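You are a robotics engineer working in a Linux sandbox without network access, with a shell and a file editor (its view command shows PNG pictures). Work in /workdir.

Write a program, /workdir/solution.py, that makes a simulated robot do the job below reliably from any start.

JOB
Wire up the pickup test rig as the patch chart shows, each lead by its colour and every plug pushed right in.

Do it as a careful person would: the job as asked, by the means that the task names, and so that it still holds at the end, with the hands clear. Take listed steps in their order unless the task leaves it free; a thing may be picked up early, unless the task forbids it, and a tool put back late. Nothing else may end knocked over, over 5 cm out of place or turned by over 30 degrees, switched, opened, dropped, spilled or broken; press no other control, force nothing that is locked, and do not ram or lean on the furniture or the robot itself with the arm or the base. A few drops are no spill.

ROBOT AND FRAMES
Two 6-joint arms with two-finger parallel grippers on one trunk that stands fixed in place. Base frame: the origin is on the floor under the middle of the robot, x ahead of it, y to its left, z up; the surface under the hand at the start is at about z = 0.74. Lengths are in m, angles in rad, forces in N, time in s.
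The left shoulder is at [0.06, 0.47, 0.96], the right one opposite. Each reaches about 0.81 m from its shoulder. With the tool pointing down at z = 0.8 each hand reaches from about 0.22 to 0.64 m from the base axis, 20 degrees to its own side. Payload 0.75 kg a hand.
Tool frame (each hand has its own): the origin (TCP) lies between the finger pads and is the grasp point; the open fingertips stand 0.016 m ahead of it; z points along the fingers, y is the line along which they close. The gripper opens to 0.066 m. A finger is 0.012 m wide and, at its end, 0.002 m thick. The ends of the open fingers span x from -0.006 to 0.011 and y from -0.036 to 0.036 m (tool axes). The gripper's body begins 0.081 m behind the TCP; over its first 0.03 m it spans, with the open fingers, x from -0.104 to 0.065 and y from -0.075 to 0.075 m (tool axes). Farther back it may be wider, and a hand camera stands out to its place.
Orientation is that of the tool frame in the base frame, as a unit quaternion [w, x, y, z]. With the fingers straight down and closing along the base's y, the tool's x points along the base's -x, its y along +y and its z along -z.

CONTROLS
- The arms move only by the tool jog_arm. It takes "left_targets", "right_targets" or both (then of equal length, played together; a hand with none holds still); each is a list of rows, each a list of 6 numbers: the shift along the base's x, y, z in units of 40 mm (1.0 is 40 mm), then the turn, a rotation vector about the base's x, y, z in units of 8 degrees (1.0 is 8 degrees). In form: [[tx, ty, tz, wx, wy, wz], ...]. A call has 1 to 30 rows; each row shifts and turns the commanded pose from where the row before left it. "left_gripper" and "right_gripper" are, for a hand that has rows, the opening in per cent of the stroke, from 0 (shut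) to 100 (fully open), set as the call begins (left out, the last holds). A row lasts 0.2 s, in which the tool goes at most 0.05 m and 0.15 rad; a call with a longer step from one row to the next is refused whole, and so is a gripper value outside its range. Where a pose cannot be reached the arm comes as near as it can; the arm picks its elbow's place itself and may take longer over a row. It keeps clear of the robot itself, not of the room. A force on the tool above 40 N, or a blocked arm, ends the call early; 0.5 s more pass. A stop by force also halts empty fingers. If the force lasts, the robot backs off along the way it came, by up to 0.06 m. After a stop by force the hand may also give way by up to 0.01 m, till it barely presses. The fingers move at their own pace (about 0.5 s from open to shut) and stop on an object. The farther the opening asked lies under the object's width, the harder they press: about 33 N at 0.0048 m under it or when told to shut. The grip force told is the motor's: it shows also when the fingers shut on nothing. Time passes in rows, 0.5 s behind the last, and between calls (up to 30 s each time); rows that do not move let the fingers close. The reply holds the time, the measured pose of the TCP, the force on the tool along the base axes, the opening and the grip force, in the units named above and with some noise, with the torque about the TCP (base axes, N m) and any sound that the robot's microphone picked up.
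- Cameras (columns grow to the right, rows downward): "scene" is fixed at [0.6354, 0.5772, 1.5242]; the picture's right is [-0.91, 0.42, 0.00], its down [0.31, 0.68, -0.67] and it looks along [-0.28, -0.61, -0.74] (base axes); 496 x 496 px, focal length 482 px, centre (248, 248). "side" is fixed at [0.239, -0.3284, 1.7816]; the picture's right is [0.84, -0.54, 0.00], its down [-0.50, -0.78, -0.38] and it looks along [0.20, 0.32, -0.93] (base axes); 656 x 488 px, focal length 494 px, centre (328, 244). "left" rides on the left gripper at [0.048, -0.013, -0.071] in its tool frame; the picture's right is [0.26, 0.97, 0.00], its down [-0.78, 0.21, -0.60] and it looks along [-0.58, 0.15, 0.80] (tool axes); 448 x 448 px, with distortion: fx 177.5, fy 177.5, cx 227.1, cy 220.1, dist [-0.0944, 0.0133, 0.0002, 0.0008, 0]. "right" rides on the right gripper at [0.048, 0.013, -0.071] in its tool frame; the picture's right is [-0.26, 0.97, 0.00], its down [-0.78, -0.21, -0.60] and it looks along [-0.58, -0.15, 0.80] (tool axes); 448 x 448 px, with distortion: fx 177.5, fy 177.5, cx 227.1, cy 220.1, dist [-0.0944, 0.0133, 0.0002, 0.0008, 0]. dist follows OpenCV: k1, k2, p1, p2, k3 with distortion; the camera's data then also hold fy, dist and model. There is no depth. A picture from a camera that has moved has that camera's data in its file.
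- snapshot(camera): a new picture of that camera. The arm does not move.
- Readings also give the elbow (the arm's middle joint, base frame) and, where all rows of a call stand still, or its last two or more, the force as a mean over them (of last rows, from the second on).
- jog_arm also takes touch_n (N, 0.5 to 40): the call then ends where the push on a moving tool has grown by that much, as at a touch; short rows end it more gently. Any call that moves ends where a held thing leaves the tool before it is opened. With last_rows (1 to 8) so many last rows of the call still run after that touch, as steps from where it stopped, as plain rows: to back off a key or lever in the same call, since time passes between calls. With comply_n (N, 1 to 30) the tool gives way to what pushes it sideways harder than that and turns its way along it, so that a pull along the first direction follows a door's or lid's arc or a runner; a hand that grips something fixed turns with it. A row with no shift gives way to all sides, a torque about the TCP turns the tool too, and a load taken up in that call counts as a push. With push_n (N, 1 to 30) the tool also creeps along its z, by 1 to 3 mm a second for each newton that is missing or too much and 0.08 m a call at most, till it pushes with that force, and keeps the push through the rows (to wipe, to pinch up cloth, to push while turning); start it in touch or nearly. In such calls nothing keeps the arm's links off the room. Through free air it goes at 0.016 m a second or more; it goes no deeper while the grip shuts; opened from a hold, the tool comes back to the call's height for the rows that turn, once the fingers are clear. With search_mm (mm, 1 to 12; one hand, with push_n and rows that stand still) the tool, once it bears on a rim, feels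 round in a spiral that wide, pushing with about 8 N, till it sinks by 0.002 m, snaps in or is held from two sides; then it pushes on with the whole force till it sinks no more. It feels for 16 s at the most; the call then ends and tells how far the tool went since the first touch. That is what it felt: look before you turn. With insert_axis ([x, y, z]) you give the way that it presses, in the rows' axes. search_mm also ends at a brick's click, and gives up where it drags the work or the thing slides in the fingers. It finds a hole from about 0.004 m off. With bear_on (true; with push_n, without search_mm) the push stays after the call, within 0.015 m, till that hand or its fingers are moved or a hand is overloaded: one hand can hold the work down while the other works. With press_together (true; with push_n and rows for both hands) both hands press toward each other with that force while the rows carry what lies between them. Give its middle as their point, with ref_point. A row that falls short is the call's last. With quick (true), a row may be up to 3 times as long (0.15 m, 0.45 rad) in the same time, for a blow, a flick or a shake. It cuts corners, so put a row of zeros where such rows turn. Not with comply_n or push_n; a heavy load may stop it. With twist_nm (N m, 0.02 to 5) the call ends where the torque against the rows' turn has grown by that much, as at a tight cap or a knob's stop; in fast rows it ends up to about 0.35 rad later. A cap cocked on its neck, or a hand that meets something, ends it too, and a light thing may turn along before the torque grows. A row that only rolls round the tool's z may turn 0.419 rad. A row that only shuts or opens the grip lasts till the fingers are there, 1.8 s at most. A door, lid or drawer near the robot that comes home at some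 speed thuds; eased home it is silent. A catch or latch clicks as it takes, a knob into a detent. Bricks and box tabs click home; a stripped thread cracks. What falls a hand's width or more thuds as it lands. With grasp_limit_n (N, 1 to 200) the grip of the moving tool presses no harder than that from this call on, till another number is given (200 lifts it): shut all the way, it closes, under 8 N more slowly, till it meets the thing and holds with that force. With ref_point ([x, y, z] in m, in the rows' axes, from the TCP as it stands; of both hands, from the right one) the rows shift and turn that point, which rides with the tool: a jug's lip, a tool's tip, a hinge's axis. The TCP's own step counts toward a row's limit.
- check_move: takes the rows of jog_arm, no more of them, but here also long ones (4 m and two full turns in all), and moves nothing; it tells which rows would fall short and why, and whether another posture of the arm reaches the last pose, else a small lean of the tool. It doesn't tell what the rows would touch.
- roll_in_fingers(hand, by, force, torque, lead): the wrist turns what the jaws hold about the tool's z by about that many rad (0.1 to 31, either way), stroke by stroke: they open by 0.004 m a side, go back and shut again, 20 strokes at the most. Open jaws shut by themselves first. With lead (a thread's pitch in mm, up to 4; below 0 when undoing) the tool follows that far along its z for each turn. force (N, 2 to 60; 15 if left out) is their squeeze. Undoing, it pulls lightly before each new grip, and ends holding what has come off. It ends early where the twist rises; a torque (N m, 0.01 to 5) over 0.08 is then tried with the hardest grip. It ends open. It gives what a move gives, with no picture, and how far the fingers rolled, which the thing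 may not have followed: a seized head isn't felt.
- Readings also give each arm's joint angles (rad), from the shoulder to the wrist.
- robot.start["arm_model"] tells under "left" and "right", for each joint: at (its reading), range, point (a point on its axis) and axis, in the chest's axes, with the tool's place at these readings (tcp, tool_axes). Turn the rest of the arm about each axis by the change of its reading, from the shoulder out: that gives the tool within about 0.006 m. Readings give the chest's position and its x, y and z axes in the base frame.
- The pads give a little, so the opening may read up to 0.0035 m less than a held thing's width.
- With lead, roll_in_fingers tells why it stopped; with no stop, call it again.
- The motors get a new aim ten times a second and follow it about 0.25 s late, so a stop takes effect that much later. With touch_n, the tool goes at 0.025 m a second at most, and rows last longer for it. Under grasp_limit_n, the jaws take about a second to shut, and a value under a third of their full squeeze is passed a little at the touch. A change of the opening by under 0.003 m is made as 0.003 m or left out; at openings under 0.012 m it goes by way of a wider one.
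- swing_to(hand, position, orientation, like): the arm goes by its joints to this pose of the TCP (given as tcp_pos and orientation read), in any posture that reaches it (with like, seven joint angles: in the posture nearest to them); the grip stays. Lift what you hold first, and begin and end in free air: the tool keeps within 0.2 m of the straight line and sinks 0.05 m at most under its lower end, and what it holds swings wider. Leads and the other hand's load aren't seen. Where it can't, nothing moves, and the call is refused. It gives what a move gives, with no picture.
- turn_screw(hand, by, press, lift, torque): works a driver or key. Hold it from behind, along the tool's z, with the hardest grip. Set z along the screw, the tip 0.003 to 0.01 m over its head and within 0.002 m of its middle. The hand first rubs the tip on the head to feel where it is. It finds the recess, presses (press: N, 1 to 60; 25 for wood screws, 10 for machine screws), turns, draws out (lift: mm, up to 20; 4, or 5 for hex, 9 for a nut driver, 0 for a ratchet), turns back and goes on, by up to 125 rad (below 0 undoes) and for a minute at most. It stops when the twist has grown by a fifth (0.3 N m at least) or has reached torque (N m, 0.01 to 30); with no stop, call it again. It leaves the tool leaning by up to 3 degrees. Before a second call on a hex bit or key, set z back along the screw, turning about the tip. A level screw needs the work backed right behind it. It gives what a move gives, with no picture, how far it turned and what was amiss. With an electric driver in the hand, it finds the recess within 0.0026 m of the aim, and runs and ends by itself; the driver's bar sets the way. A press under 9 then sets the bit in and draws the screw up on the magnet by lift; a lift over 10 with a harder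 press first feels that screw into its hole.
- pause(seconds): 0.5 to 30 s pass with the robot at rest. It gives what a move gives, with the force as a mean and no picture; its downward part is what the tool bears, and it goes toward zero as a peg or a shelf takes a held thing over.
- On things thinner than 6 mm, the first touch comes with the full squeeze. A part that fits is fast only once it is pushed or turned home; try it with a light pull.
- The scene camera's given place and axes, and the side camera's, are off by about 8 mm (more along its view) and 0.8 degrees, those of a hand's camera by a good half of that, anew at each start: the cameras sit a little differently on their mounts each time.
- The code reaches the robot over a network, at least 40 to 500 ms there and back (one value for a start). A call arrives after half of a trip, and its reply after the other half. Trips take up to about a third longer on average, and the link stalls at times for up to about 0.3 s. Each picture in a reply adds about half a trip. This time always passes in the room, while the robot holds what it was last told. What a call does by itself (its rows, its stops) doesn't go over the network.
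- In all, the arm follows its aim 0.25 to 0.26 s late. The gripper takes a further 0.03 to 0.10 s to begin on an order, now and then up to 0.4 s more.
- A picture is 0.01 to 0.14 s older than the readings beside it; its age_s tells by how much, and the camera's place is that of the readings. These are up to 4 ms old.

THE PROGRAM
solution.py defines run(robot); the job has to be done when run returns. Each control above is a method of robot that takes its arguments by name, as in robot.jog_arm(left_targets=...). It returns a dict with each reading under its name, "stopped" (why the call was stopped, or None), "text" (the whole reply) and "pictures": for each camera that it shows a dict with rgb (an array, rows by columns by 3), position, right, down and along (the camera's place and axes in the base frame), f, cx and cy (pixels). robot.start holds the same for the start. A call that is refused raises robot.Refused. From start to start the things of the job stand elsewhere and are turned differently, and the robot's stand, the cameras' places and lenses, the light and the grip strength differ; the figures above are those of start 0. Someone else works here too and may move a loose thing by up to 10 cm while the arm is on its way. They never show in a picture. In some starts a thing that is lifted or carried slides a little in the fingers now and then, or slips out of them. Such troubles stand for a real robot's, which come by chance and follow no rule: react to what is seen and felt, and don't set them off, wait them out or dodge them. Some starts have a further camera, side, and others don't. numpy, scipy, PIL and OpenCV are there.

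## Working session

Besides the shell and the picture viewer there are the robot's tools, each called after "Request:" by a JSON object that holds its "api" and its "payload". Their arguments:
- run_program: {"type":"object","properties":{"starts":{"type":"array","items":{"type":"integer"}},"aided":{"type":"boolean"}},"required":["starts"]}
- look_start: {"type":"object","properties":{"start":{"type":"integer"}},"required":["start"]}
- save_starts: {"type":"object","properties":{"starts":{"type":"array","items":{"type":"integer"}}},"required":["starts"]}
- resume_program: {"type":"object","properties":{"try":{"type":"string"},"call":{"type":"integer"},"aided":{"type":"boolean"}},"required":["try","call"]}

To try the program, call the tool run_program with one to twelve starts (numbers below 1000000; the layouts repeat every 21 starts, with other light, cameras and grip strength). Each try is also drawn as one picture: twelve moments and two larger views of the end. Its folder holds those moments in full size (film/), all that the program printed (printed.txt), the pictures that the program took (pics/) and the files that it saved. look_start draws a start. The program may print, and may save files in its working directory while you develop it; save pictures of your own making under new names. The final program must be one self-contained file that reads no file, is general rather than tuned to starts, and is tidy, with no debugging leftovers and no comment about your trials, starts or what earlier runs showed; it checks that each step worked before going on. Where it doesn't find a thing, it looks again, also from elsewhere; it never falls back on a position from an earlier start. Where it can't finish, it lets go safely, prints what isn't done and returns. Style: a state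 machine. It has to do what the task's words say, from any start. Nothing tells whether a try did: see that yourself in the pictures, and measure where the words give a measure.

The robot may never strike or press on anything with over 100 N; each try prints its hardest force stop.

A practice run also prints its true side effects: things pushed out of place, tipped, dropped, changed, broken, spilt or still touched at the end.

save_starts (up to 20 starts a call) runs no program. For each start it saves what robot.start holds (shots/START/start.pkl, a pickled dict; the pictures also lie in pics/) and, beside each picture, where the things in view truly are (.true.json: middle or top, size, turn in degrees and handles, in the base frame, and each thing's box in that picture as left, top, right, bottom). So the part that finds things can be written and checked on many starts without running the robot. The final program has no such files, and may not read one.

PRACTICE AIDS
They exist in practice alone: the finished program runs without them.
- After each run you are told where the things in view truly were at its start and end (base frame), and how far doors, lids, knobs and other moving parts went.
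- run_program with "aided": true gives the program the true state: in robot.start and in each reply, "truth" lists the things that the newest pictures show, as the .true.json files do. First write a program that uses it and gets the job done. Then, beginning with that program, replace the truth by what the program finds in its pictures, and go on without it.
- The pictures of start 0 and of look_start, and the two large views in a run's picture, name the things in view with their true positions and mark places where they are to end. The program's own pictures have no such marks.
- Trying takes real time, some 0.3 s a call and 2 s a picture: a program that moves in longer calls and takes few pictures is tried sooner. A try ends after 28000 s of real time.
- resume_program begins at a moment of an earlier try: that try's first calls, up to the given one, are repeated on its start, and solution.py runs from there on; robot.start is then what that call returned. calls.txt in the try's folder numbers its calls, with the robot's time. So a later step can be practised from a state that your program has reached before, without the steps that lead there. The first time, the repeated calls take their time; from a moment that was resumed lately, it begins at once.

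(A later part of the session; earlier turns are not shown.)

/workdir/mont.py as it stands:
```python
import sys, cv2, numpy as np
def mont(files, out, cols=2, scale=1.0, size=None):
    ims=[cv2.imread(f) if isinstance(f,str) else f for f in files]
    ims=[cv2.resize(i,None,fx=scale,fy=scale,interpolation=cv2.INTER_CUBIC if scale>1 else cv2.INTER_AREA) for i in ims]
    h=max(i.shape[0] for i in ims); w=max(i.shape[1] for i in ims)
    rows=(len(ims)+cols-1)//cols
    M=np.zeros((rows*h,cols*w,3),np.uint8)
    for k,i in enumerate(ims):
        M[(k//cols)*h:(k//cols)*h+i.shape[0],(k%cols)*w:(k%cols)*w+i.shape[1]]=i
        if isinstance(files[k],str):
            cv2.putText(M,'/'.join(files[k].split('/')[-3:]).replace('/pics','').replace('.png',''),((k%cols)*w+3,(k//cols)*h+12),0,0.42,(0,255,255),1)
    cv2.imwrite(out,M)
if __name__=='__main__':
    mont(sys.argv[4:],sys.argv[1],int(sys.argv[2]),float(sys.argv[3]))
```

View /workdir/v/b.png

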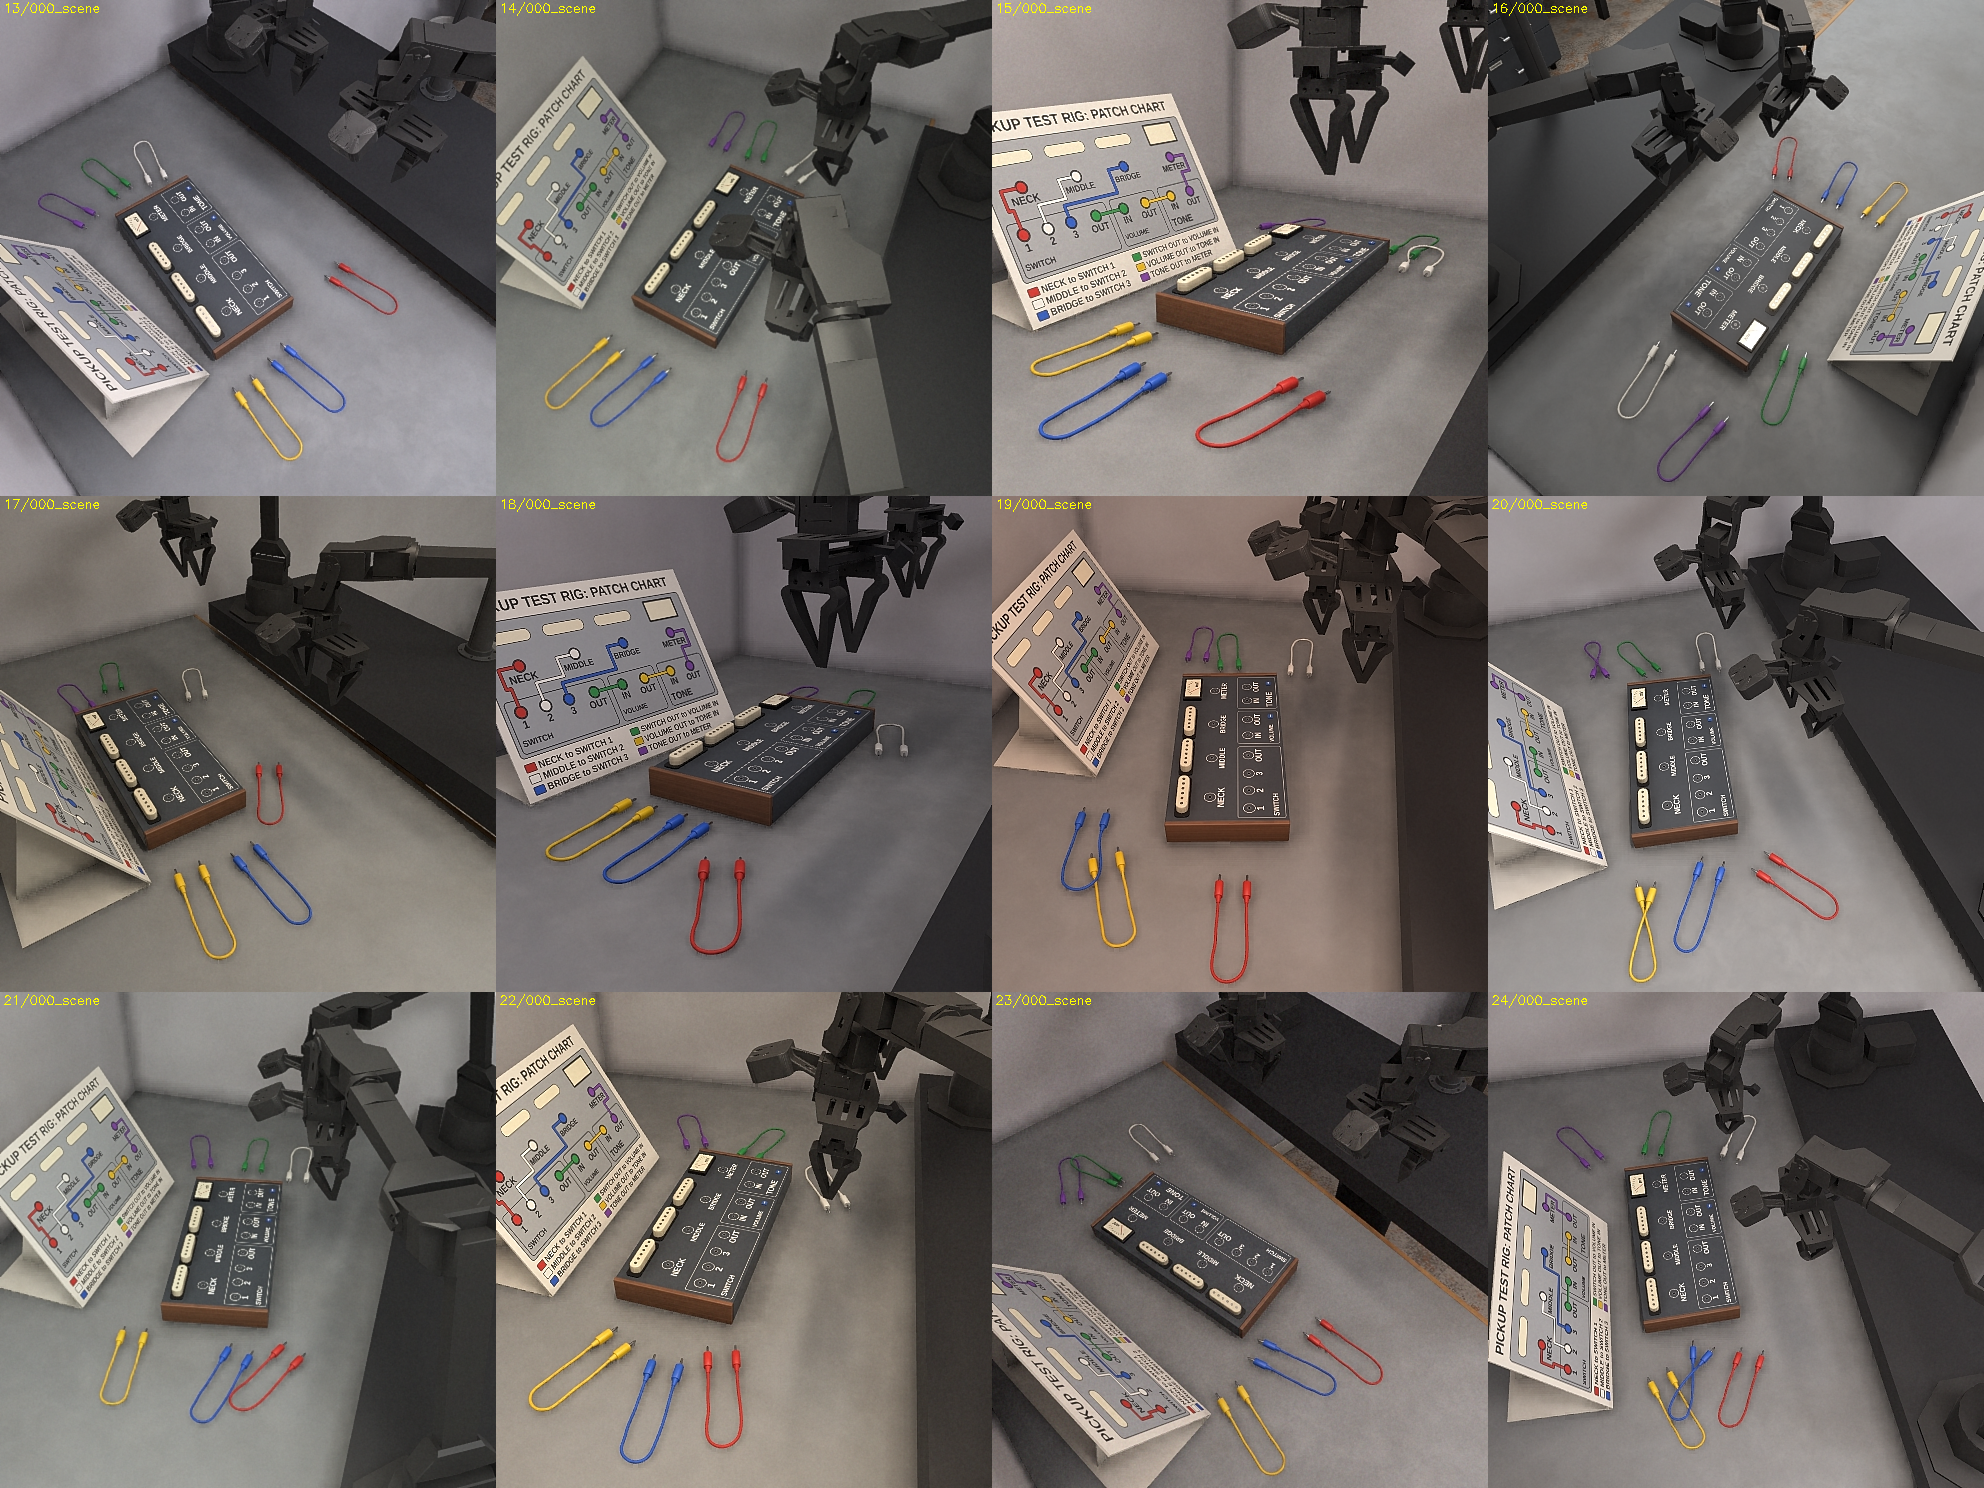

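```bash
cd /workdir && cat > kin.py <<'EOF'
import numpy as np, pickle
from scipy.spatial.transform import Rotation as Rot
d=pickle.load(open('shots/0/start.pkl','rb'))
for h in ('left','right'):
    m=d['arm_model'][h]
    P=np.array(m['point']);A=np.array(m['axis']);at=np.array(m['at'])
    # bring to zero config
    tcp=np.array(m['tcp']);R=np.array(m['tool_axes']).T
    for i in range(7):
        if np.linalg.norm(A[i])<.5: continue
        r=Rot.from_rotvec(-A[i]/np.linalg.norm(A[i])*at[i]).as_matrix()
        for j in range(i+1,7):
            P[j]=P[i]+r@(P[j]-P[i]);A[j]=r@A[j]
        tcp=P[i]+r@(tcp-P[i]);R=r@R
    np.set_printoptions(precision=4,suppress=True)
    print(h);print(np.c_[P,A]);print(tcp);print(R)
EOF
python3 kin.py
cat > solution.py <<'EOF'
import numpy as np, time, os, sys
from scipy.spatial.transform import Rotation as Rot
def Rq(q): return Rot.from_quat([q[1],q[2],q[3],q[0]]).as_matrix()
DOWN=np.diag([-1.,1,-1])
def ori(yaw,tilt):
    return Rot.from_euler('z',yaw,degrees=True).as_matrix()@Rot.from_euler('y',-tilt,degrees=True).as_matrix()@DOWN
def run(robot):
    print(os.getcwd(), os.listdir('.'), sys.version, [a for a in dir(robot) if not a.startswith('_')])
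    last=[robot.start]
    cmd={h:(np.array(robot.start[h+'_tcp_pos']),Rq(robot.start[h+'_orientation'])) for h in ('left','right')}
    def go(h,p,R,**k):
        p0,R0=cmd[h]
        dp=np.array(p)-p0; w=Rot.from_matrix(R@R0.T).as_rotvec()
        n=int(max(np.linalg.norm(dp)/.03,np.linalg.norm(w)/.12))+1
        row=list(dp/n/.04)+list(np.degrees(w)/n/8)
        t=time.time()
        r=robot.jog_arm(**{h+'_targets':[row]*n},**k)
        cmd[h]=(np.array(p),R)
        print(h,n,'real',round(time.time()-t,1),'clock',r['clock'],'err',np.round(np.array(r[h+'_tcp_pos'])-p,4),np.round(np.degrees(Rot.from_matrix(Rq(r[h+'_orientation'])@R.T).as_rotvec()),2),r[h+'_force'],r['stopped'],list(r['pictures']))
        return r
    def snap(c):
        t=time.time();r=robot.snapshot(camera=c);print('snap',c,round(time.time()-t,1),r.get('clock'));return r
    r=go('left',[.33,.25,1.0],ori(0,0))
    print(r['text']); print(r.keys())
    go('right',[.47,-.08,.9],ori(0,0)); r=snap('right'); print(r['text'],r.keys())
    go('right',[.45,-.15,.83],ori(0,0),right_gripper=30); snap('right')
    go('right',[.45,-.15,.81],ori(0,0)); snap('right')
    go('right',[.45,-.15,.9],ori(0,0))
    go('right',[.41,-.35,.9],ori(90,0),right_gripper=100)
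    go('right',[.41,-.35,.775],ori(90,0)); snap('right')
    go('right',[.41,-.35,.95],ori(90,0))
    go('right',[.36,-.1,.95],ori(0,0),right_gripper=18)
    go('left',[.36,.1,1.0],ori(-90,40)); snap('left');snap('right');snap('scene');snap('side')
    go('right',[.36,-.1,.95],ori(90,0)); snap('left');snap('scene')
    print(robot.check_move(right_targets=[[10,0,0,0,0,0]])['text'])
    print(robot.pause(seconds=1)['text'])
EOF
```

```text
left
[[ 0.06    0.47   -0.048   0.      0.     -1.    ]
 [ 0.06    0.47    0.     -0.      0.9999  0.    ]
 [ 0.06    0.47    0.      0.      0.      0.    ]
 [ 0.1196  0.47    0.3    -0.      0.9999  0.    ]
 [ 0.1195  0.47    0.4999 -0.     -0.     -1.    ]
 [ 0.1195  0.47    0.5999 -0.0001  1.     -0.    ]
 [ 0.1196  0.47    0.7046  0.0001  0.     -1.    ]]
[0.1195 0.4699 0.7996]
[[ 1.      0.0007 -0.0009]
 [-0.0007  1.     -0.    ]
 [ 0.0009 -0.      1.    ]]
right
[[ 0.06   -0.47   -0.0481  0.      0.      1.    ]
 [ 0.06   -0.47    0.      0.      1.      0.    ]
 [ 0.06   -0.47    0.      0.      0.      0.    ]
 [ 0.1196 -0.4701  0.3     0.      1.     -0.    ]
 [ 0.1196 -0.47    0.5     0.      0.      0.9999]
 [ 0.1196 -0.47    0.6     0.0001  1.     -0.    ]
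 [ 0.1196 -0.47    0.7047  0.0001  0.0001  1.    ]]
[ 0.1196 -0.47    0.7997]
[[ 1.     -0.0006 -0.0007]
 [ 0.0007  1.      0.0001]
 [ 0.0007 -0.0001  1.    ]]
```

Request:
{"api": "run_program", "payload": {"starts": [0], "aided": true}}

```text
start 0: the program ran to its end; ended at 33 s after 23 calls; force stops 0; side effects: none; picture: runs/003_start0/film.png
truly, at the start (base frame, m): red patch lead middle [0.343, 0.244, 0.743]; red plug middle [0.291, 0.176, 0.746], turned 67.0 degrees; red plug middle [0.328, 0.16, 0.746], turned 66.0 degrees; white patch lead middle [0.425, -0.431, 0.743]; white plug middle [0.394, -0.352, 0.746], turned 98.0 degrees; white plug middle [0.433, -0.346, 0.746], turned 98.0 degrees; blue patch lead middle [0.405, 0.277, 0.743]; blue plug middle [0.372, 0.197, 0.746], turned 82.0 degrees; blue plug middle [0.412, 0.191, 0.746], turned 81.0 degrees; green patch lead middle [0.535, -0.442, 0.743]; green plug middle [0.503, -0.363, 0.746], turned 98.0 degrees; green plug middle [0.543, -0.356, 0.746], turned 99.0 degrees; yellow patch lead middle [0.567, 0.285, 0.743]; yellow plug middle [0.56, 0.2, 0.746], turned 99.0 degrees; yellow plug middle [0.6, 0.206, 0.746], turned 98.0 degrees; purple patch lead middle [0.674, -0.419, 0.743]
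truly, at the end (base frame, m): red patch lead middle [0.343, 0.244, 0.743]; red plug middle [0.291, 0.176, 0.746], turned 67.0 degrees; red plug middle [0.328, 0.16, 0.746], turned 66.0 degrees; white patch lead middle [0.425, -0.431, 0.743]; white plug middle [0.394, -0.352, 0.746], turned 98.0 degrees; white plug middle [0.433, -0.346, 0.746], turned 98.0 degrees; blue patch lead middle [0.405, 0.277, 0.743]; blue plug middle [0.372, 0.197, 0.746], turned 82.0 degrees; blue plug middle [0.412, 0.191, 0.746], turned 81.0 degrees; green patch lead middle [0.535, -0.442, 0.743]; green plug middle [0.503, -0.363, 0.746], turned 98.0 degrees; green plug middle [0.543, -0.356, 0.746], turned 99.0 degrees; yellow patch lead middle [0.567, 0.285, 0.743]; yellow plug middle [0.56, 0.2, 0.746], turned 99.0 degrees; yellow plug middle [0.6, 0.206, 0.746], turned 98.0 degrees; purple patch lead middle [0.674, -0.419, 0.743]
_pos', 'right_orientation', 'right_force', 'right_ft_torque', 'right_gripper_width', 'right_grasp_force', 'right_joint angles', 'right_elbow', "left joints allow a turn about the tool's z of", 'chest position', 'chest axes', 'truth', 'pictures'])
right 7 real 1.3 clock 4.1 err [-0.0022 -0.0032  0.0017] [ 0.11  0.   -0.23] [-15.3, -13.7, -3.4] None []
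snap right 1.2 None
taken dict_keys(['stopped', 'text', 'taken', 'truth', 'pictures'])
right 4 real 1.0 clock 6.1 err [-0.0041 -0.0035 -0.0118] [-1.03  1.37 -0.23] [11.3, 8.6, -3.0] None []
snap right 1.4 None
right 1 real 1.0 clock 7.5 err [-0.0015 -0.0018  0.004 ] [ 0.23  0.   -0.23] [4.7, 3.8, 2.0] None []
snap right 1.0 None
right 3 real 1.0 clock 9.3 err [-0.0048 -0.0045 -0.0179] [-1.15  1.6  -0.23] [-2.0, -0.8, -4.8] None []
right 14 real 2.2 clock 13.0 err [-0.0025  0.0005 -0.0029] [0.   2.75 0.  ] [8.5, 4.1, 0.2] None []
right 5 real 1.6 clock 14.8 err [-0.0009  0.0002  0.0088] [0.41 1.05 0.16] [2.4, 1.8, 3.2] None []
snap right 1.3 None
right 6 real 1.7 clock 17.2 err [-0.0039 -0.0025 -0.0076] [-0.08  3.16  0.08] [-1.2, -0.9, -4.8] None []
right 14 real 2.1 clock 20.8 err [-0.0024 -0.0024  0.0032] [ 0.23 -0.11  0.11] [-7.8, -10.2, -3.4] None []
left 15 real 2.4 clock 24.6 err [-0.0033  0.0028  0.0008] [ 0.13  1.4  -0.42] [-9.6, 5.6, -2.6] None []
snap left 1.1 None
snap right 0.9 None
snap scene 0.8 None
snap side 1.0 None
right 14 real 2.4 clock 29.9 err [-0.0034 -0.002   0.0027] [ 0.    1.46 -0.16] [-9.5, -9.3, -3.7] None []
snap left 1.0 None
snap scene 0.7 None
right hand would fall short: row 1 (row 1: the arm is stretched; short by 0.263 m and 0.0 rad; no clear posture reaches the last pose from here)
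clock: 32.8
left_tcp_pos: [0.3581, 0.1017, 1.002]
left_orientation: [0.235, 0.665, 0.663, -0.252]
left_force: [-3.6, 2.9, 0.4]
left_mean force: [-3.95, 2.8, 0.04]
left_ft_torque: [0.07, -0.04, -0.02]
left_gripper_width: 0.066
left_grasp_force: 0.0
left_joint angles: [0.668, 0.141, 0.0, 1.749, 0.71, 0.925, -1.251]
left_elbow: [0.1389, 0.4072, 1.2491]
right_tcp_pos: [0.357, -0.1017, 0.9529]
right_orientation: [-0.009, -0.706, 0.708, 0.01]
right_force: [-2.8, -3.6, 0.6]
right_mean force: [-5.46, -5.79, -1.21]
right_ft_torque: [-0.09, -0.07, -0.01]
right_gripper_width: 0.012
right_grasp_force: 0.0
right_joint angles: [0.883, 0.438, 0.0, 1.312, 0.021, 1.407, -0.689]
right_elbow: [0.175, -0.33, 1.206]
chest position: [-0.0, -0.0001, 0.9601]
chest axes: [[1.0, 0.0, 0.0], [0.0, 1.0, 0.0], [0.0, 0.0, 1.0]]
```

```bash
cd /workdir && ls runs/003_start0 runs/003_start0/*/; head -c 3500 runs/003_start0/printed.txt; cat runs/003_start0/calls.txt | cut -c1-150 | head -8; python3 mont.py v/a.png 3 1.45 $(ls runs/003_start0/pics/*.png | grep -v 000_ | head -10)
```

```text
runs/003_start0:
calls.txt
film
film.png
pics
printed.txt
solution.py

runs/003_start0/film/:
00_0s.png
01_6s.png
02_6s.png
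03_13s.png
04_13s.png
05_21s.png
06_21s.png
07_26s.png
08_26s.png
09_31s.png
10_31s.png
11_33s.png

runs/003_start0/pics/:
000_left.json
000_left.png
000_right.json
000_right.png
000_scene.json
000_scene.png
000_side.json
000_side.png
003_right.json
003_right.png
006_right.json
006_right.png
008_right.json
008_right.png
013_right.json
013_right.png
018_left.json
018_left.png
019_right.json
019_right.png
020_scene.json
020_scene.png
021_side.json
021_side.png
023_left.json
023_left.png
024_scene.json
024_scene.png
/workdir/runs/003_start0 ['.link', 'solution.py', 'printed.txt', 'pics'] 3.13.15 (main, Aug  5 2026, 12:25:43) [GCC 15.3.0] ['Refused', 'start']
left 5 real 1.1 clock 1.8 err [ 0.0002 -0.0009 -0.0022] [0.23 0.69 0.23] [7.2, -7.5, 2.5] None []
clock: 1.8
left_tcp_pos: [0.3302, 0.2491, 0.9978]
left_orientation: [-0.006, -0.002, 1.0, 0.002]
left_force: [7.2, -7.5, 2.5]
left_ft_torque: [0.1, 0.19, 0.0]
left_gripper_width: 0.066
left_grasp_force: 0.1
left_joint angles: [0.682, -0.003, 0.0, 1.785, 0.005, 1.374, 0.684]
left_elbow: [0.1048, 0.4329, 1.2598]
right_tcp_pos: [0.3345, -0.1159, 1.0494]
right_orientation: [-0.003, 0.0, 1.0, -0.006]
right_force: [-3.6, -5.5, -3.4]
right_ft_torque: [0.22, -0.06, 0.01]
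right_gripper_width: 0.066
right_grasp_force: 0.1
right_joint angles: [0.913, 0.323, 0.0, 1.169, -0.002, 1.662, 0.911]
right_elbow: [0.1529, -0.35, 1.2261]
left joints allow a turn about the tool's z of: [3.665, -2.269]
chest position: [-0.0, -0.0001, 0.9601]
chest axes: [[1.0, 0.0, 0.0], [0.0, 1.0, 0.0], [0.0, 0.0, 1.0]]
dict_keys(['stopped', 'text', 'clock', 'left_tcp_pos', 'left_orientation', 'left_force', 'left_ft_torque', 'left_gripper_width', 'left_grasp_force', 'left_joint angles', 'left_elbow', 'right_tcp_pos', 'right_orientation', 'right_force', 'right_ft_torque', 'right_gripper_width', 'right_grasp_force', 'right_joint angles', 'right_elbow', "left joints allow a turn about the tool's z of", 'chest position', 'chest axes', 'truth', 'pictures'])
right 7 real 1.3 clock 4.1 err [-0.0022 -0.0032  0.0017] [ 0.11  0.   -0.23] [-15.3, -13.7, -3.4] None []
snap right 1.2 None
taken dict_keys(['stopped', 'text', 'taken', 'truth', 'pictures'])
right 4 real 1.0 clock 6.1 err [-0.0041 -0.0035 -0.0118] [-1.03  1.37 -0.23] [11.3, 8.6, -3.0] None []
snap right 1.4 None
right 1 real 1.0 clock 7.5 err [-0.0015 -0.0018  0.004 ] [ 0.23  0.   -0.23] [4.7, 3.8, 2.0] None []
snap right 1.0 None
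right 3 real 1.0 clock 9.3 err [-0.0048 -0.0045 -0.0179] [-1.15  1.6  -0.23] [-2.0, -0.8, -4.8] None []
right 14 real 2.2 clock 13.0 err [-0.0025  0.0005 -0.0029] [0.   2.75 0.  ] [8.5, 4.1, 0.2] None []
right 5 real 1.6 clock 14.8 err [-0.0009  0.0002  0.0088] [0.41 1.05 0.16] [2.4, 1.8, 3.2] None []
snap right 1.3 None
right 6 real 1.7 clock 17.2 err [-0.0039 -0.0025 -0.0076] [-0.08  3.16  0.08] [-1.2, -0.9, -4.8] None []
right 14 real 2.1 clock 20.8 err [-0.0024 -0.0024  0.0032] [ 0.23 -0.11  0.11] [-7.8, -10.2, -3.4] None []
left 15 real 2.4 clock 24.6 err [-0.0033  0.0028  0.0008] [ 0.13  1.4  -0.42] [-9.6, 5.6, -2.6] None []
snap left 1.1 None
snap right 0.9 None
snap scene 0.8 None
snap side 1.0 None
right 14 real 2.4 clock 29.9 err [-0.0034 -0.002   0.0027] [ 0.    1.46 -0.16] [-9.5, -9.3, -3.7] None []
snap left 1.0 None
snap scene 0.7 None
right hand would fall short: row 1 (row 1: the arm is stretched; short by 0.263 m and 0.0 rad; no clear posture reaches the last pose from here)
clock: 32.8
left_tcp_pos: [0.3581, 0.1017, 1.002]
left_orientation: [0.235, 0.665, 0.663, -0.252]
left_force: [-3.6, 2.9, 0.4]
left_mean force: [-3.95, 2.8, 0.04]
left_ft_torque: [0.07, -0.04, -0.02]
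left_gripper_width: 0.066
left_grasp_force: 0.0
left_joint angles: [0.668, 0.141, 0.0, 1.749, 0.71, 0.925, -1.251]
left_elbow: [0.1389, 0.4072, 1.2491]
right_tcp_pos: [0.357, -0.1017, 0.9529]
right_orientation: [-0.009, -0.706, 0.708, 0.01]
right_force: [-2.8, -3.6, 0.6]
right_mean force: [-5.46, -5.79, -1.21]
right_ft_torque: [-0.09, -0.07, -0.01]
right_gripper_width: 0.012
ri1 1.8 s jog_arm
2 4.1 s jog_arm
3 4.4 s snapshot
4 6.1 s jog_arm
5 6.4 s snapshot
6 7.5 s jog_arm
7 7.8 s snapshot
8 9.3 s jog_arm
```

View /workdir/v/a.png

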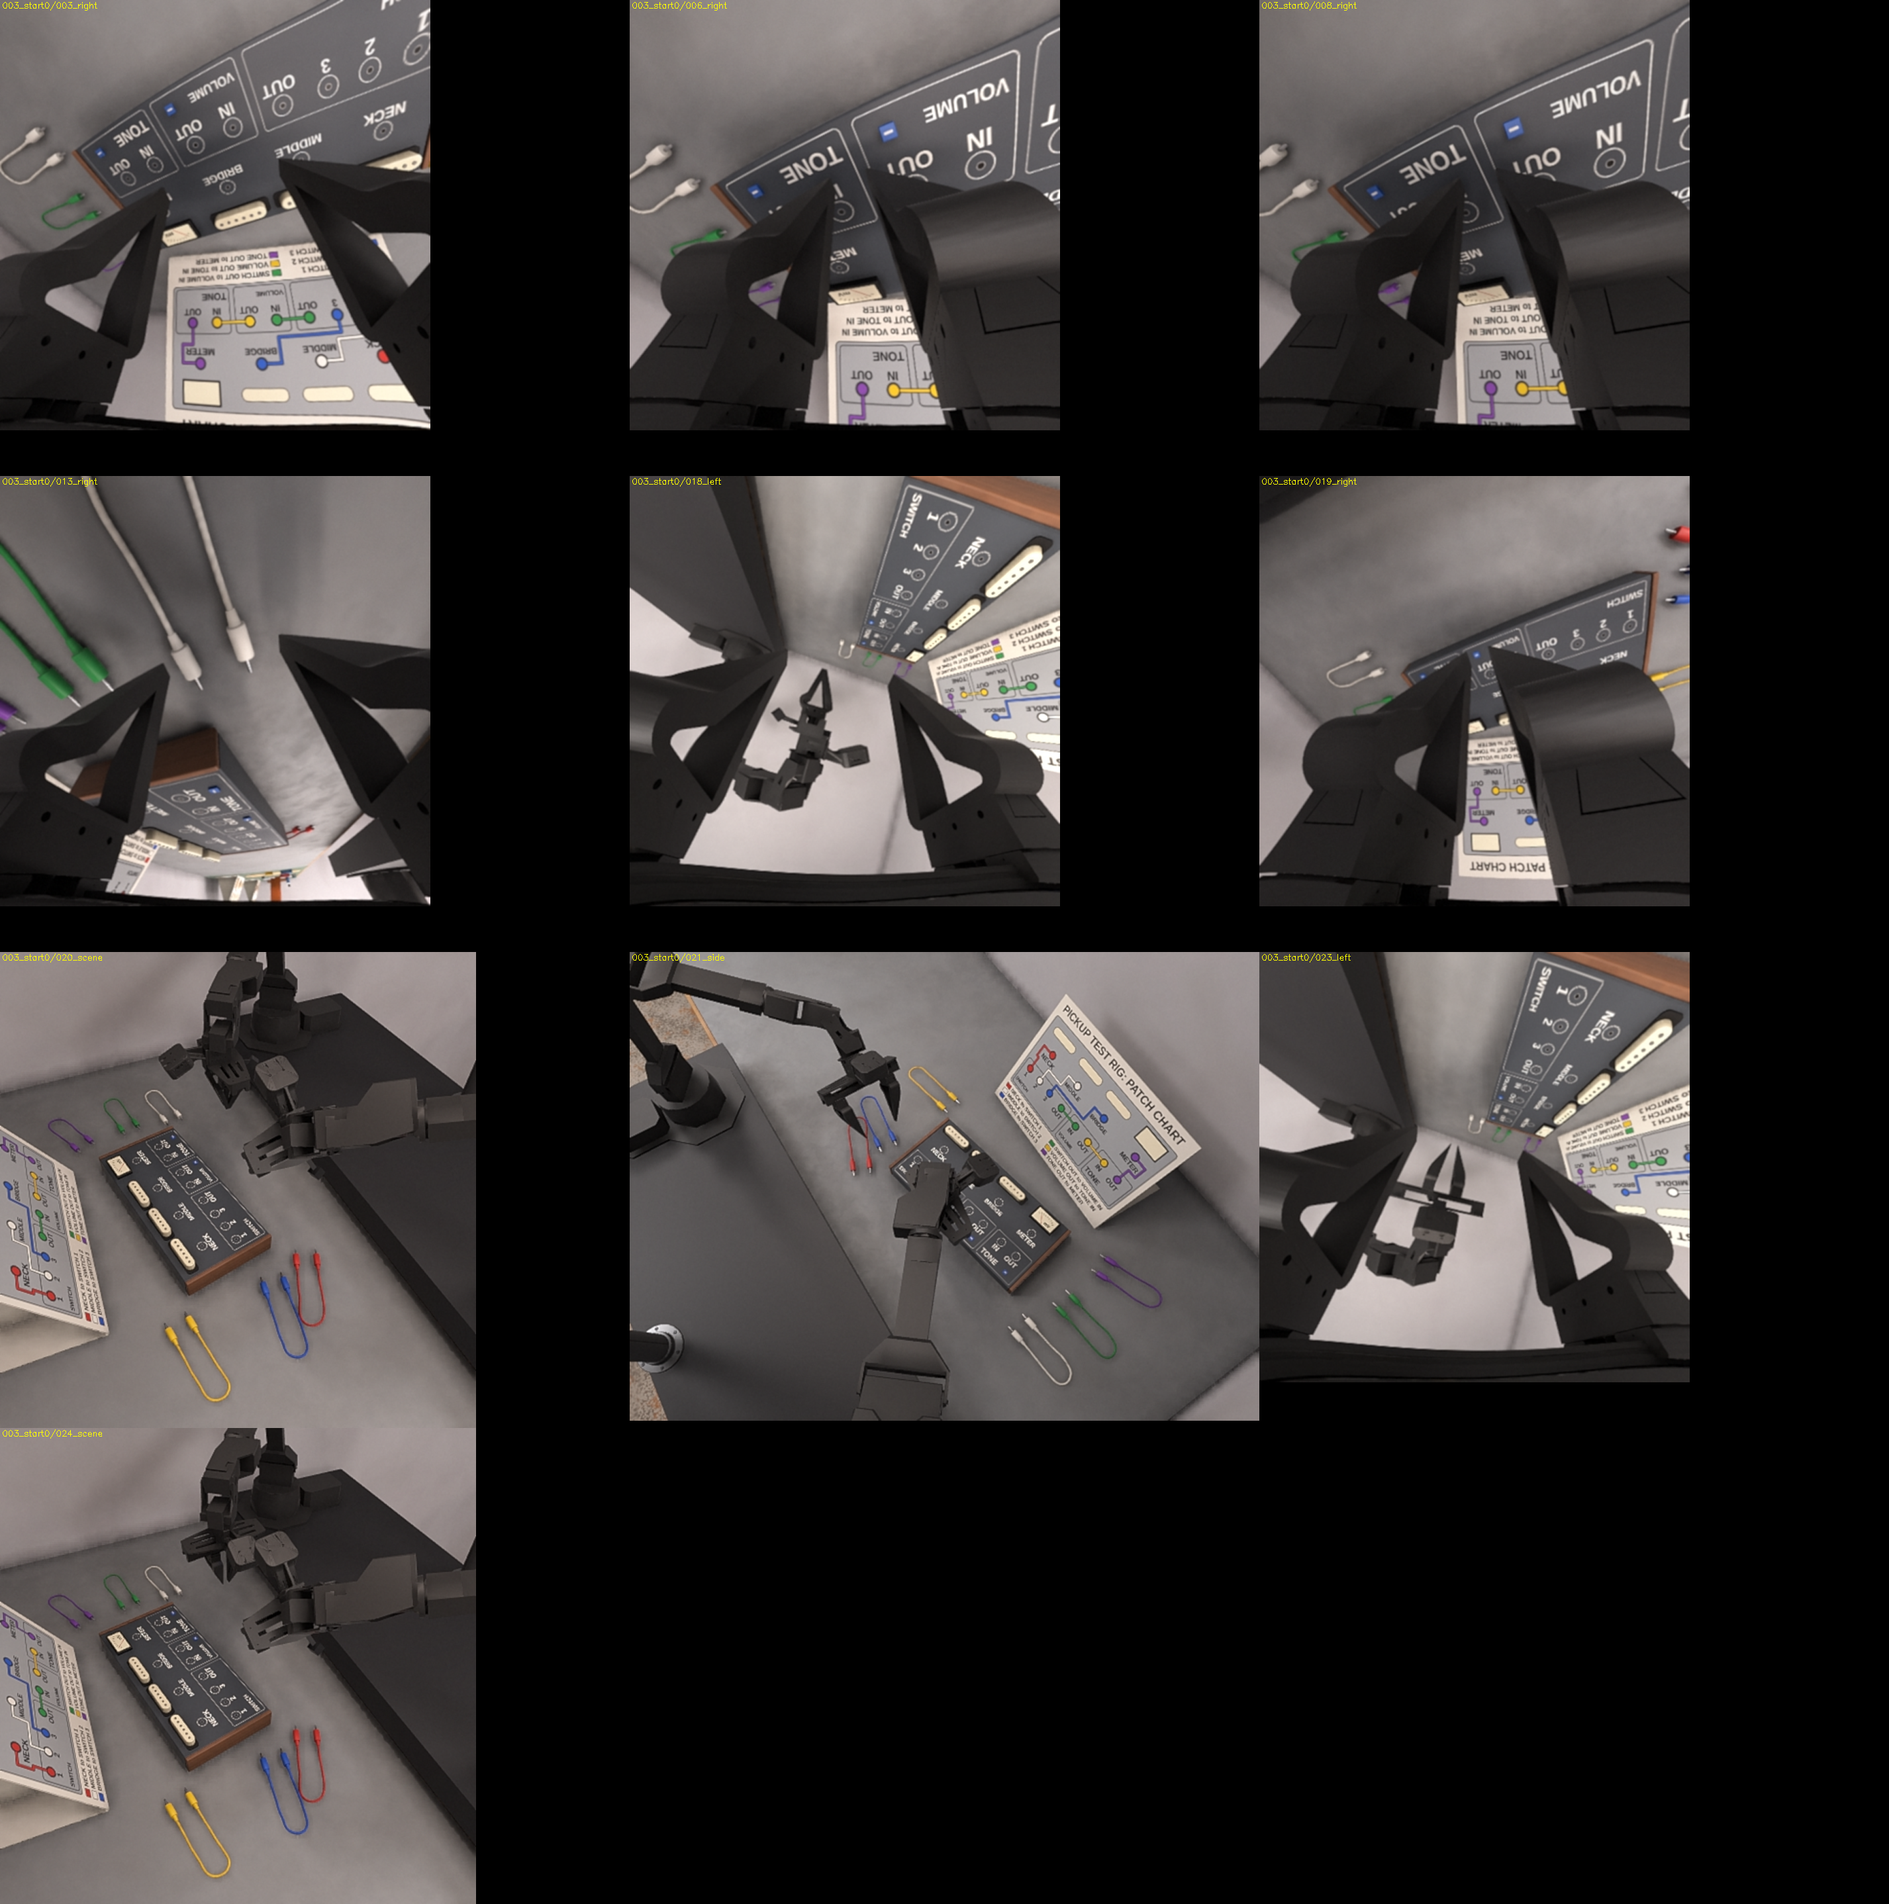

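```bash
cd /workdir && cat > lib.py <<'EOF'
import numpy as np, time, os, sys, pickle
from scipy.spatial.transform import Rotation as Rot
np.set_printoptions(precision=4,suppress=True,linewidth=170)
def Rq(q): return Rot.from_quat([q[1],q[2],q[3],q[0]]).as_matrix()
def rx(a): c,s=np.cos(a),np.sin(a); return np.array([[1,0,0],[0,c,-s],[0,s,c]])
def ry(a): c,s=np.cos(a),np.sin(a); return np.array([[c,0,s],[0,1,0],[-s,0,c]])
def rz(a): c,s=np.cos(a),np.sin(a); return np.array([[c,-s,0],[s,c,0],[0,0,1]])
D=np.radians
DOWN=np.diag([-1.,1,-1])
def ori(yaw,tilt): return rz(D(yaw))@ry(-D(tilt))@DOWN
def pick_ori(yaw,tilt): return ori(yaw,tilt)@rz(np.pi)
SH={'left':np.array([.06,.47,.96]),'right':np.array([.06,-.47,.96])}
SG={'left':-1,'right':1}
L1=np.hypot(.0596,.3);A1=np.arctan2(.0596,.3);L2=.3;L3=.1997
def fk(h,q):
    s=SG[h]
    R=rz(s*q[0])@ry(q[1]); p=SH[h]+R@[.0596,0,.3]
    R=R@ry(q[2]); p=p+R@[0,0,.3]
    R=R@rz(s*q[3])@ry(q[4])@rz(s*q[5])
    return p+R[:,2]*L3,R
def ik(h,p,R,flip=False):
    s=SG[h]; w=np.array(p)-R[:,2]*L3-SH[h]
    a=np.arctan2(w[1],w[0]); r=np.hypot(w[0],w[1]); d=np.linalg.norm(w)
    c=(d*d-L1*L1-L2*L2)/(2*L1*L2)
    if abs(c)>1: return None
    e=np.arccos(c)
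    q1=np.arctan2(r,w[2])-np.arctan2(L2*np.sin(e),L1+L2*np.cos(e))-A1
    q2=e+A1
    M=(rz(a)@ry(q1+q2)).T@R
    q4=np.arccos(np.clip(M[2,2],-1,1)); q3=np.arctan2(M[1,2],M[0,2]); q5=np.arctan2(M[2,1],-M[2,0])
    if flip: q4=-q4;q3+=np.pi;q5+=np.pi
    wr=lambda x:(x+np.pi)%(2*np.pi)-np.pi
    return np.array([s*a,q1,q2,s*wr(q3),q4,s*wr(q5)])
def J6(r,h): q=r[h+'_joint angles']; return np.array(q[:2]+q[3:])
class Dev:
    def __init__(s,robot):
        s.robot=robot; s.r=robot.start; s.log=[]
        s.cmd={h:s.pose(h) for h in ('left','right')}
    def pose(s,h): return np.array(s.r[h+'_tcp_pos']),Rq(s.r[h+'_orientation'])
    def rows(s,h,poses,quiet=False,**k):
        rows=[];p0,R0=s.cmd[h]
        for p,R in poses:
            rows.append(list((np.array(p)-p0)/.04)+list(np.degrees(Rot.from_matrix(R@R0.T).as_rotvec())/8)); p0,R0=np.array(p),R
        t=time.time()
        r=s.robot.jog_arm(**{h+'_targets':rows},**k); s.r=r
        s.cmd[h]=(p0,R0)
        s.log.append(dict(h=h,poses=poses,k=k,r={a:b for a,b in r.items() if a!='pictures'}))
        pm,Rm=s.pose(h)
        if not quiet: print(h,len(rows),k,'real',round(time.time()-t,1),'clk',r['clock'],'at',pm,'err',(pm-p0)*1e3,np.round(np.degrees(Rot.from_matrix(Rm@R0.T).as_rotvec()),2),r[h+'_force'],r[h+'_gripper_width'],r[h+'_grasp_force'],r['stopped'],r.get('sound'))
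        return r
    def go(s,h,p,R=None,step=.03,still=0,**k):
        p0,R0=s.cmd[h]
        if R is None: R=R0
        dp=np.array(p)-p0; w=Rot.from_matrix(R@R0.T).as_rotvec()
        n=int(max(np.linalg.norm(dp)/step,np.linalg.norm(w)/.13))+1
        P=[(p0+dp*i/n,Rot.from_rotvec(w*i/n).as_matrix()@R0) for i in range(1,n+1)]+[(np.array(p),R)]*still
        while P: r=s.rows(h,P[:30],**k);P=P[30:]
        return r
    def goq(s,h,p,R,**k):
        q0=ik(h,*s.cmd[h]);q1=ik(h,p,R)
        n=2
        while True:
            P=[fk(h,q0+(q1-q0)*i/n) for i in range(n+1)]
            if all(np.linalg.norm(a[0]-b[0])<.04 and Rot.from_matrix(a[1]@b[1].T).magnitude()<.14 for a,b in zip(P,P[1:])): break
            n+=1
        P=P[1:]
        while P: r=s.rows(h,P[:30],**k);P=P[30:]
        return r
    def snap(s,c):
        r=s.robot.snapshot(camera=c); s.log.append(dict(snap=c,pic=r['pictures'][c],truth=r.get('truth'),r={a:b for a,b in s.r.items() if a!='pictures'})); return r
    def save(s): pickle.dump(s.log,open('log.pkl','wb'))
EOF
cat > solution.py <<'EOF'
import sys; sys.path.insert(0,'/workdir')
from lib import *
def run(robot):
    d=Dev(robot); h='right'
    d.go('left',[.3,.3,1.0],ori(0,0))
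    p0=np.array([.42,-.1,.9]);R0=ori(30,50)
    d.goq(h,p0,R0,right_gripper=20)
    q0=ik(h,p0,R0);print(q0)
    def rep(tag):
        qc=ik(h,*d.cmd[h]); qm=ik(h,*d.pose(h)); print(tag,'cmd',np.round((qc-q0)*1e3,1),'meas',np.round((qm-q0)*1e3,1),np.round((J6(d.r,h)-q0)*1e3,0),d.r[h+'_force'])
    rep('s')
    d.r=robot.pause(seconds=2); rep('pause')
    x=np.zeros(6)
    sc=np.array([1,1,1,2,2,2.])*1e-3
    for v in [5,10,15,20,25,30,40,35,30,25,20,15,10,5,0,-5,-10,-20,-30,-40,-30,-20,-10,0,10,20,40,0,40,-40,0]:
        d.rows(h,[fk(h,q0+v*sc)]*2,quiet=True); rep(v)
    d.r=robot.pause(seconds=3); rep('pause')
    for A in (40,25):
      for off in (0,5,10,-5):
        d.rows(h,[fk(h,q0+(off+A*(1-i/10)*(-1)**i)*sc) for i in range(11) for _ in range(2)],quiet=True); rep(('dither',A,off))
    d.save()
EOF
```

```text
(no output)
```

Request:
{"api": "run_program", "payload": {"starts": [0,1]}}

```text
start 0: the program crashed; ended at 44 s after 33 calls; force stops 0; side effects: none; picture: runs/004_start0/film.png
truly, at the start (base frame, m): red patch lead middle [0.343, 0.244, 0.743]; red plug middle [0.291, 0.176, 0.746], turned 67.0 degrees; red plug middle [0.328, 0.16, 0.746], turned 66.0 degrees; white patch lead middle [0.425, -0.431, 0.743]; white plug middle [0.394, -0.352, 0.746], turned 98.0 degrees; white plug middle [0.433, -0.346, 0.746], turned 98.0 degrees; blue patch lead middle [0.405, 0.277, 0.743]; blue plug middle [0.372, 0.197, 0.746], turned 82.0 degrees; blue plug middle [0.412, 0.191, 0.746], turned 81.0 degrees; green patch lead middle [0.535, -0.442, 0.743]; green plug middle [0.503, -0.363, 0.746], turned 98.0 degrees; green plug middle [0.543, -0.356, 0.746], turned 99.0 degrees; yellow patch lead middle [0.567, 0.285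, 0.743]; yellow plug middle [0.56, 0.2, 0.746], turned 99.0 degrees; yellow plug middle [0.6, 0.206, 0.746], turned 98.0 degrees; purple patch lead middle [0.674, -0.419, 0.743]
truly, at the end (base frame, m): red patch lead middle [0.343, 0.244, 0.743]; red plug middle [0.291, 0.176, 0.746], turned 67.0 degrees; red plug middle [0.328, 0.16, 0.746], turned 66.0 degrees; white patch lead middle [0.425, -0.431, 0.743]; white plug middle [0.394, -0.352, 0.746], turned 98.0 degrees; white plug middle [0.433, -0.346, 0.746], turned 98.0 degrees; blue patch lead middle [0.405, 0.277, 0.743]; blue plug middle [0.372, 0.197, 0.746], turned 82.0 degrees; blue plug middle [0.412, 0.191, 0.746], turned 81.0 degrees; green patch lead middle [0.535, -0.442, 0.743]; green plug middle [0.503, -0.363, 0.746], turned 98.0 degrees; green plug middle [0.543, -0.356, 0.746], turned 99.0 degrees; yellow patch lead middle [0.567, 0.285, 0.743]; yellow plug middle [0.56, 0.2, 0.746], turned 99.0 degrees; yellow plug middle [0.6, 0.206, 0.746], turned 98.0 degrees; purple patch lead middle [0.674, -0.419, 0.743]
 cmd [ -5.  -5.  -5. -10. -10. -10.] meas [-12.8   7.5  16.5  -9.5 -31.  -17.3] [-12.   7.  15.  -2. -30. -26.] [-1.4, 0.3, -5.1]
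-10 cmd [-10. -10. -10. -20. -20. -20.] meas [-14.6   6.1   8.9 -13.2 -34.7 -32.5] [-14.   5.  10. -19. -36. -27.] [-0.9, 1.2, -3.2]
-20 cmd [-20. -20. -20. -40. -40. -40.] meas [-25.3  -5.9   2.1 -36.4 -56.9 -43.3] [-24.  -5.   1. -26. -55. -55.] [-2.2, 0.7, -2.9]
-30 cmd [-30. -30. -30. -60. -60. -60.] meas [-36.1 -13.3 -12.2 -53.5 -77.1 -70.6] [-37. -14. -13. -52. -81. -75.] [-1.3, 1.3, -3.7]
-40 cmd [-40. -40. -40. -80. -80. -80.] meas [-45.5 -25.  -21.1 -71.3 -96.5 -92.2] [-44. -24. -22. -78. -95. -87.] [-0.1, 1.7, -1.7]
-30 cmd [-30. -30. -30. -60. -60. -60.] meas [-40.2 -24.9 -22.  -34.2 -83.5 -98.5] [-40. -24. -22. -38. -86. -99.] [3.5, 1.6, -2.9]
-20 cmd [-20. -20. -20. -40. -40. -40.] meas [-28.9 -23.7 -15.7 -23.9 -62.3 -63.7] [-30. -24. -16. -14. -65. -76.] [4.3, 3.7, -1.6]
-10 cmd [-10. -10. -10. -20. -20. -20.] meas [-22.  -24.5  -5.  -16.  -48.5 -38.2] [-21. -24.  -4. -14. -46. -41.] [2.2, 1.4, 0.2]
0 cmd [ 0. -0. -0.  0.  0. -0.] meas [ -7.3 -19.6   4.1  -6.5 -21.2  -3.1] [ -7. -21.   5.   0. -22. -10.] [1.0, 0.4, 2.2]
10 cmd [10. 10. 10. 20. 20. 20.] meas [  4.  -12.3  17.9  11.2   0.8  20.8] [  5. -12.  17.  21.   1.   9.] [1.3, 0.5, 2.3]
20 cmd [20. 20. 20. 40. 40. 40.] meas [14.9 -1.2 26.2 39.7 23.8 31. ] [14. -2. 26. 40. 24. 30.] [1.7, 0.4, 1.2]
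40 cmd [40. 40. 40. 80. 80. 80.] meas [32.8 15.3 52.4 54.7 62.4 94.1] [33. 16. 52. 56. 62. 93.] [2.9, 1.0, 2.1]
0 cmd [ 0. -0. -0.  0.  0. -0.] meas [ -1.8   9.8  24.2  -2.  -11.1  -4.4] [ -2.   9.  24.   4. -11. -12.] [-1.2, 0.5, -4.4]
40 cmd [40. 40. 40. 80. 80. 80.] meas [34.2 10.9 54.6 75.2 62.5 73.3] [33. 11. 54. 84. 62. 63.] [2.5, 1.0, 2.2]
Traceback (most recent call last):
  File "solution.py", line 16, in run
    d.rows(h,[fk(h,q0+v*sc)]*2,quiet=True); rep(v)
    ~~~~~~^^^^^^^^^^^^^^^^^^^^^^^^^^^^^^^^
  File "/workdir/lib.py", line 45, in rows
    r=s.robot.jog_arm(**{h+'_targets':rows},**k); s.r=r
Refused: row 1 steps farther than a row can; nothing moved

start 1: the program crashed; ended at 37 s after 33 calls; force stops 0; side effects: none; picture: runs/004_start1/film.png
truly, at the start (base frame, m): red patch lead middle [0.421, 0.286, 0.743]; red plug middle [0.423, 0.2, 0.746], turned 106.0 degrees; red plug middle [0.461, 0.211, 0.746], turned 105.0 degrees; white patch lead middle [0.354, -0.271, 0.743]; white plug middle [0.301, -0.205, 0.746], turned 116.0 degrees; white plug middle [0.337, -0.188, 0.746], turned 116.0 degrees; blue patch lead middle [0.515, 0.325, 0.743]; blue plug middle [0.496, 0.241, 0.746], turned 92.0 degrees; blue plug middle [0.536, 0.241, 0.746], turned 91.0 degrees; green patch lead middle [0.482, -0.402, 0.743]; green plug middle [0.489, -0.316, 0.746], turned 72.0 degrees; green plug middle [0.527, -0.329, 0.746], turned 73.0 degrees; yellow patch lead middle [0.643, 0.283, 0.743]; yellow plug middle [0.584, 0.22, 0.746], turned 60.0 degrees; yellow plug middle [0.619, 0.201, 0.746], turned 60.0 degrees; purple patch lead middle [0.664, -0.421, 0.743]
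truly, at the end (base frame, m): red patch lead middle [0.421, 0.286, 0.743]; red plug middle [0.423, 0.2, 0.746], turned 106.0 degrees; red plug middle [0.461, 0.211, 0.746], turned 105.0 degrees; white patch lead middle [0.354, -0.271, 0.743]; white plug middle [0.301, -0.205, 0.746], turned 116.0 degrees; white plug middle [0.337, -0.188, 0.746], turned 116.0 degrees; blue patch lead middle [0.515, 0.325, 0.743]; blue plug middle [0.496, 0.241, 0.746], turned 92.0 degrees; blue plug middle [0.536, 0.241, 0.746], turned 91.0 degrees; green patch lead middle [0.482, -0.402, 0.743]; green plug middle [0.489, -0.316, 0.746], turned 72.0 degrees; green plug middle [0.527, -0.329, 0.746], turned 73.0 degrees; yellow patch lead middle [0.643, 0.283, 0.743]; yellow plug middle [0.584, 0.22, 0.746], turned 60.0 degrees; yellow plug middle [0.619, 0.201, 0.746], turned 60.0 degrees; purple patch lead middle [0.664, -0.421, 0.743]
.8]
-5 cmd [ -5.  -5.  -5. -10. -10. -10.] meas [-11.2  13.4  10.4  11.4 -25.8 -38.2] [-10.  14.  10.  14. -27. -41.] [-0.1, 1.4, -3.9]
-10 cmd [-10. -10. -10. -20. -20. -20.] meas [-17.6  12.9   4.5 -15.5 -40.2 -25.5] [-17.  12.   5. -17. -41. -26.] [0.3, 1.6, -3.2]
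-20 cmd [-20. -20. -20. -40. -40. -40.] meas [-25.9  -0.7  -3.4  -9.8 -58.2 -75.5] [-26.  -2.  -2. -19. -58. -68.] [-0.4, 0.7, -4.6]
-30 cmd [-30. -30. -30. -60. -60. -60.] meas [-32.5 -13.5  -9.2 -63.1 -74.3 -58.3] [-31. -14.  -9. -63. -74. -59.] [1.3, 3.1, -4.7]
-40 cmd [-40. -40. -40. -80. -80. -80.] meas [-44.  -19.8 -23.7 -71.2 -95.  -88.4] [ -44.  -21.  -25.  -57.  -97. -104.] [-0.5, 1.2, -4.8]
-30 cmd [-30. -30. -30. -60. -60. -60.] meas [-37.2 -19.8 -24.5 -30.6 -81.6 -92.6] [-37. -21. -25. -31. -83. -94.] [4.1, 3.3, -1.5]
-20 cmd [-20. -20. -20. -40. -40. -40.] meas [-26.  -20.6 -15.8 -56.5 -64.1 -27.7] [-24. -21. -16. -54. -60. -31.] [3.4, 3.1, -0.3]
-10 cmd [-10. -10. -10. -20. -20. -20.] meas [-17.2 -20.6  -6.4 -13.6 -44.8 -34.5] [-16. -19.  -8.  -9. -43. -40.] [2.5, 1.2, 1.1]
0 cmd [ 0. -0. -0.  0.  0. -0.] meas [ -7.2 -14.9  -0.5  17.5 -21.9 -25.8] [ -7. -16.   1.  14. -20. -24.] [-0.1, -1.3, 1.8]
10 cmd [10. 10. 10. 20. 20. 20.] meas [ 5.9 -5.1 11.3 27.2  2.1  7. ] [ 5. -5. 12. 26.  1.  7.] [1.3, 0.2, 2.1]
20 cmd [20. 20. 20. 40. 40. 40.] meas [16.1  2.8 26.1 26.  23.7 53.4] [16.  2. 26. 32. 24. 46.] [1.3, 0.8, 3.3]
40 cmd [40. 40. 40. 80. 80. 80.] meas [34.  15.5 54.9 59.8 62.  93.7] [33. 16. 55. 61. 60. 89.] [0.4, 0.0, 2.9]
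0 cmd [ 0. -0. -0.  0.  0. -0.] meas [ -4.    9.1  29.8  -9.8 -15.3  11.3] [ -3.   9.  29.  -9. -15.   9.] [-0.4, 0.5, -4.2]
40 cmd [40. 40. 40. 80. 80. 80.] meas [32.4 16.  53.6 65.8 61.6 84.5] [33. 16. 54. 66. 60. 82.] [1.1, 0.3, 2.4]
Traceback (most recent call last):
  File "solution.py", line 16, in run
    d.rows(h,[fk(h,q0+v*sc)]*2,quiet=True); rep(v)
    ~~~~~~^^^^^^^^^^^^^^^^^^^^^^^^^^^^^^^^
  File "/workdir/lib.py", line 45, in rows
    r=s.robot.jog_arm(**{h+'_targets':rows},**k); s.r=r
Refused: row 1 steps farther than a row can; nothing moved
```

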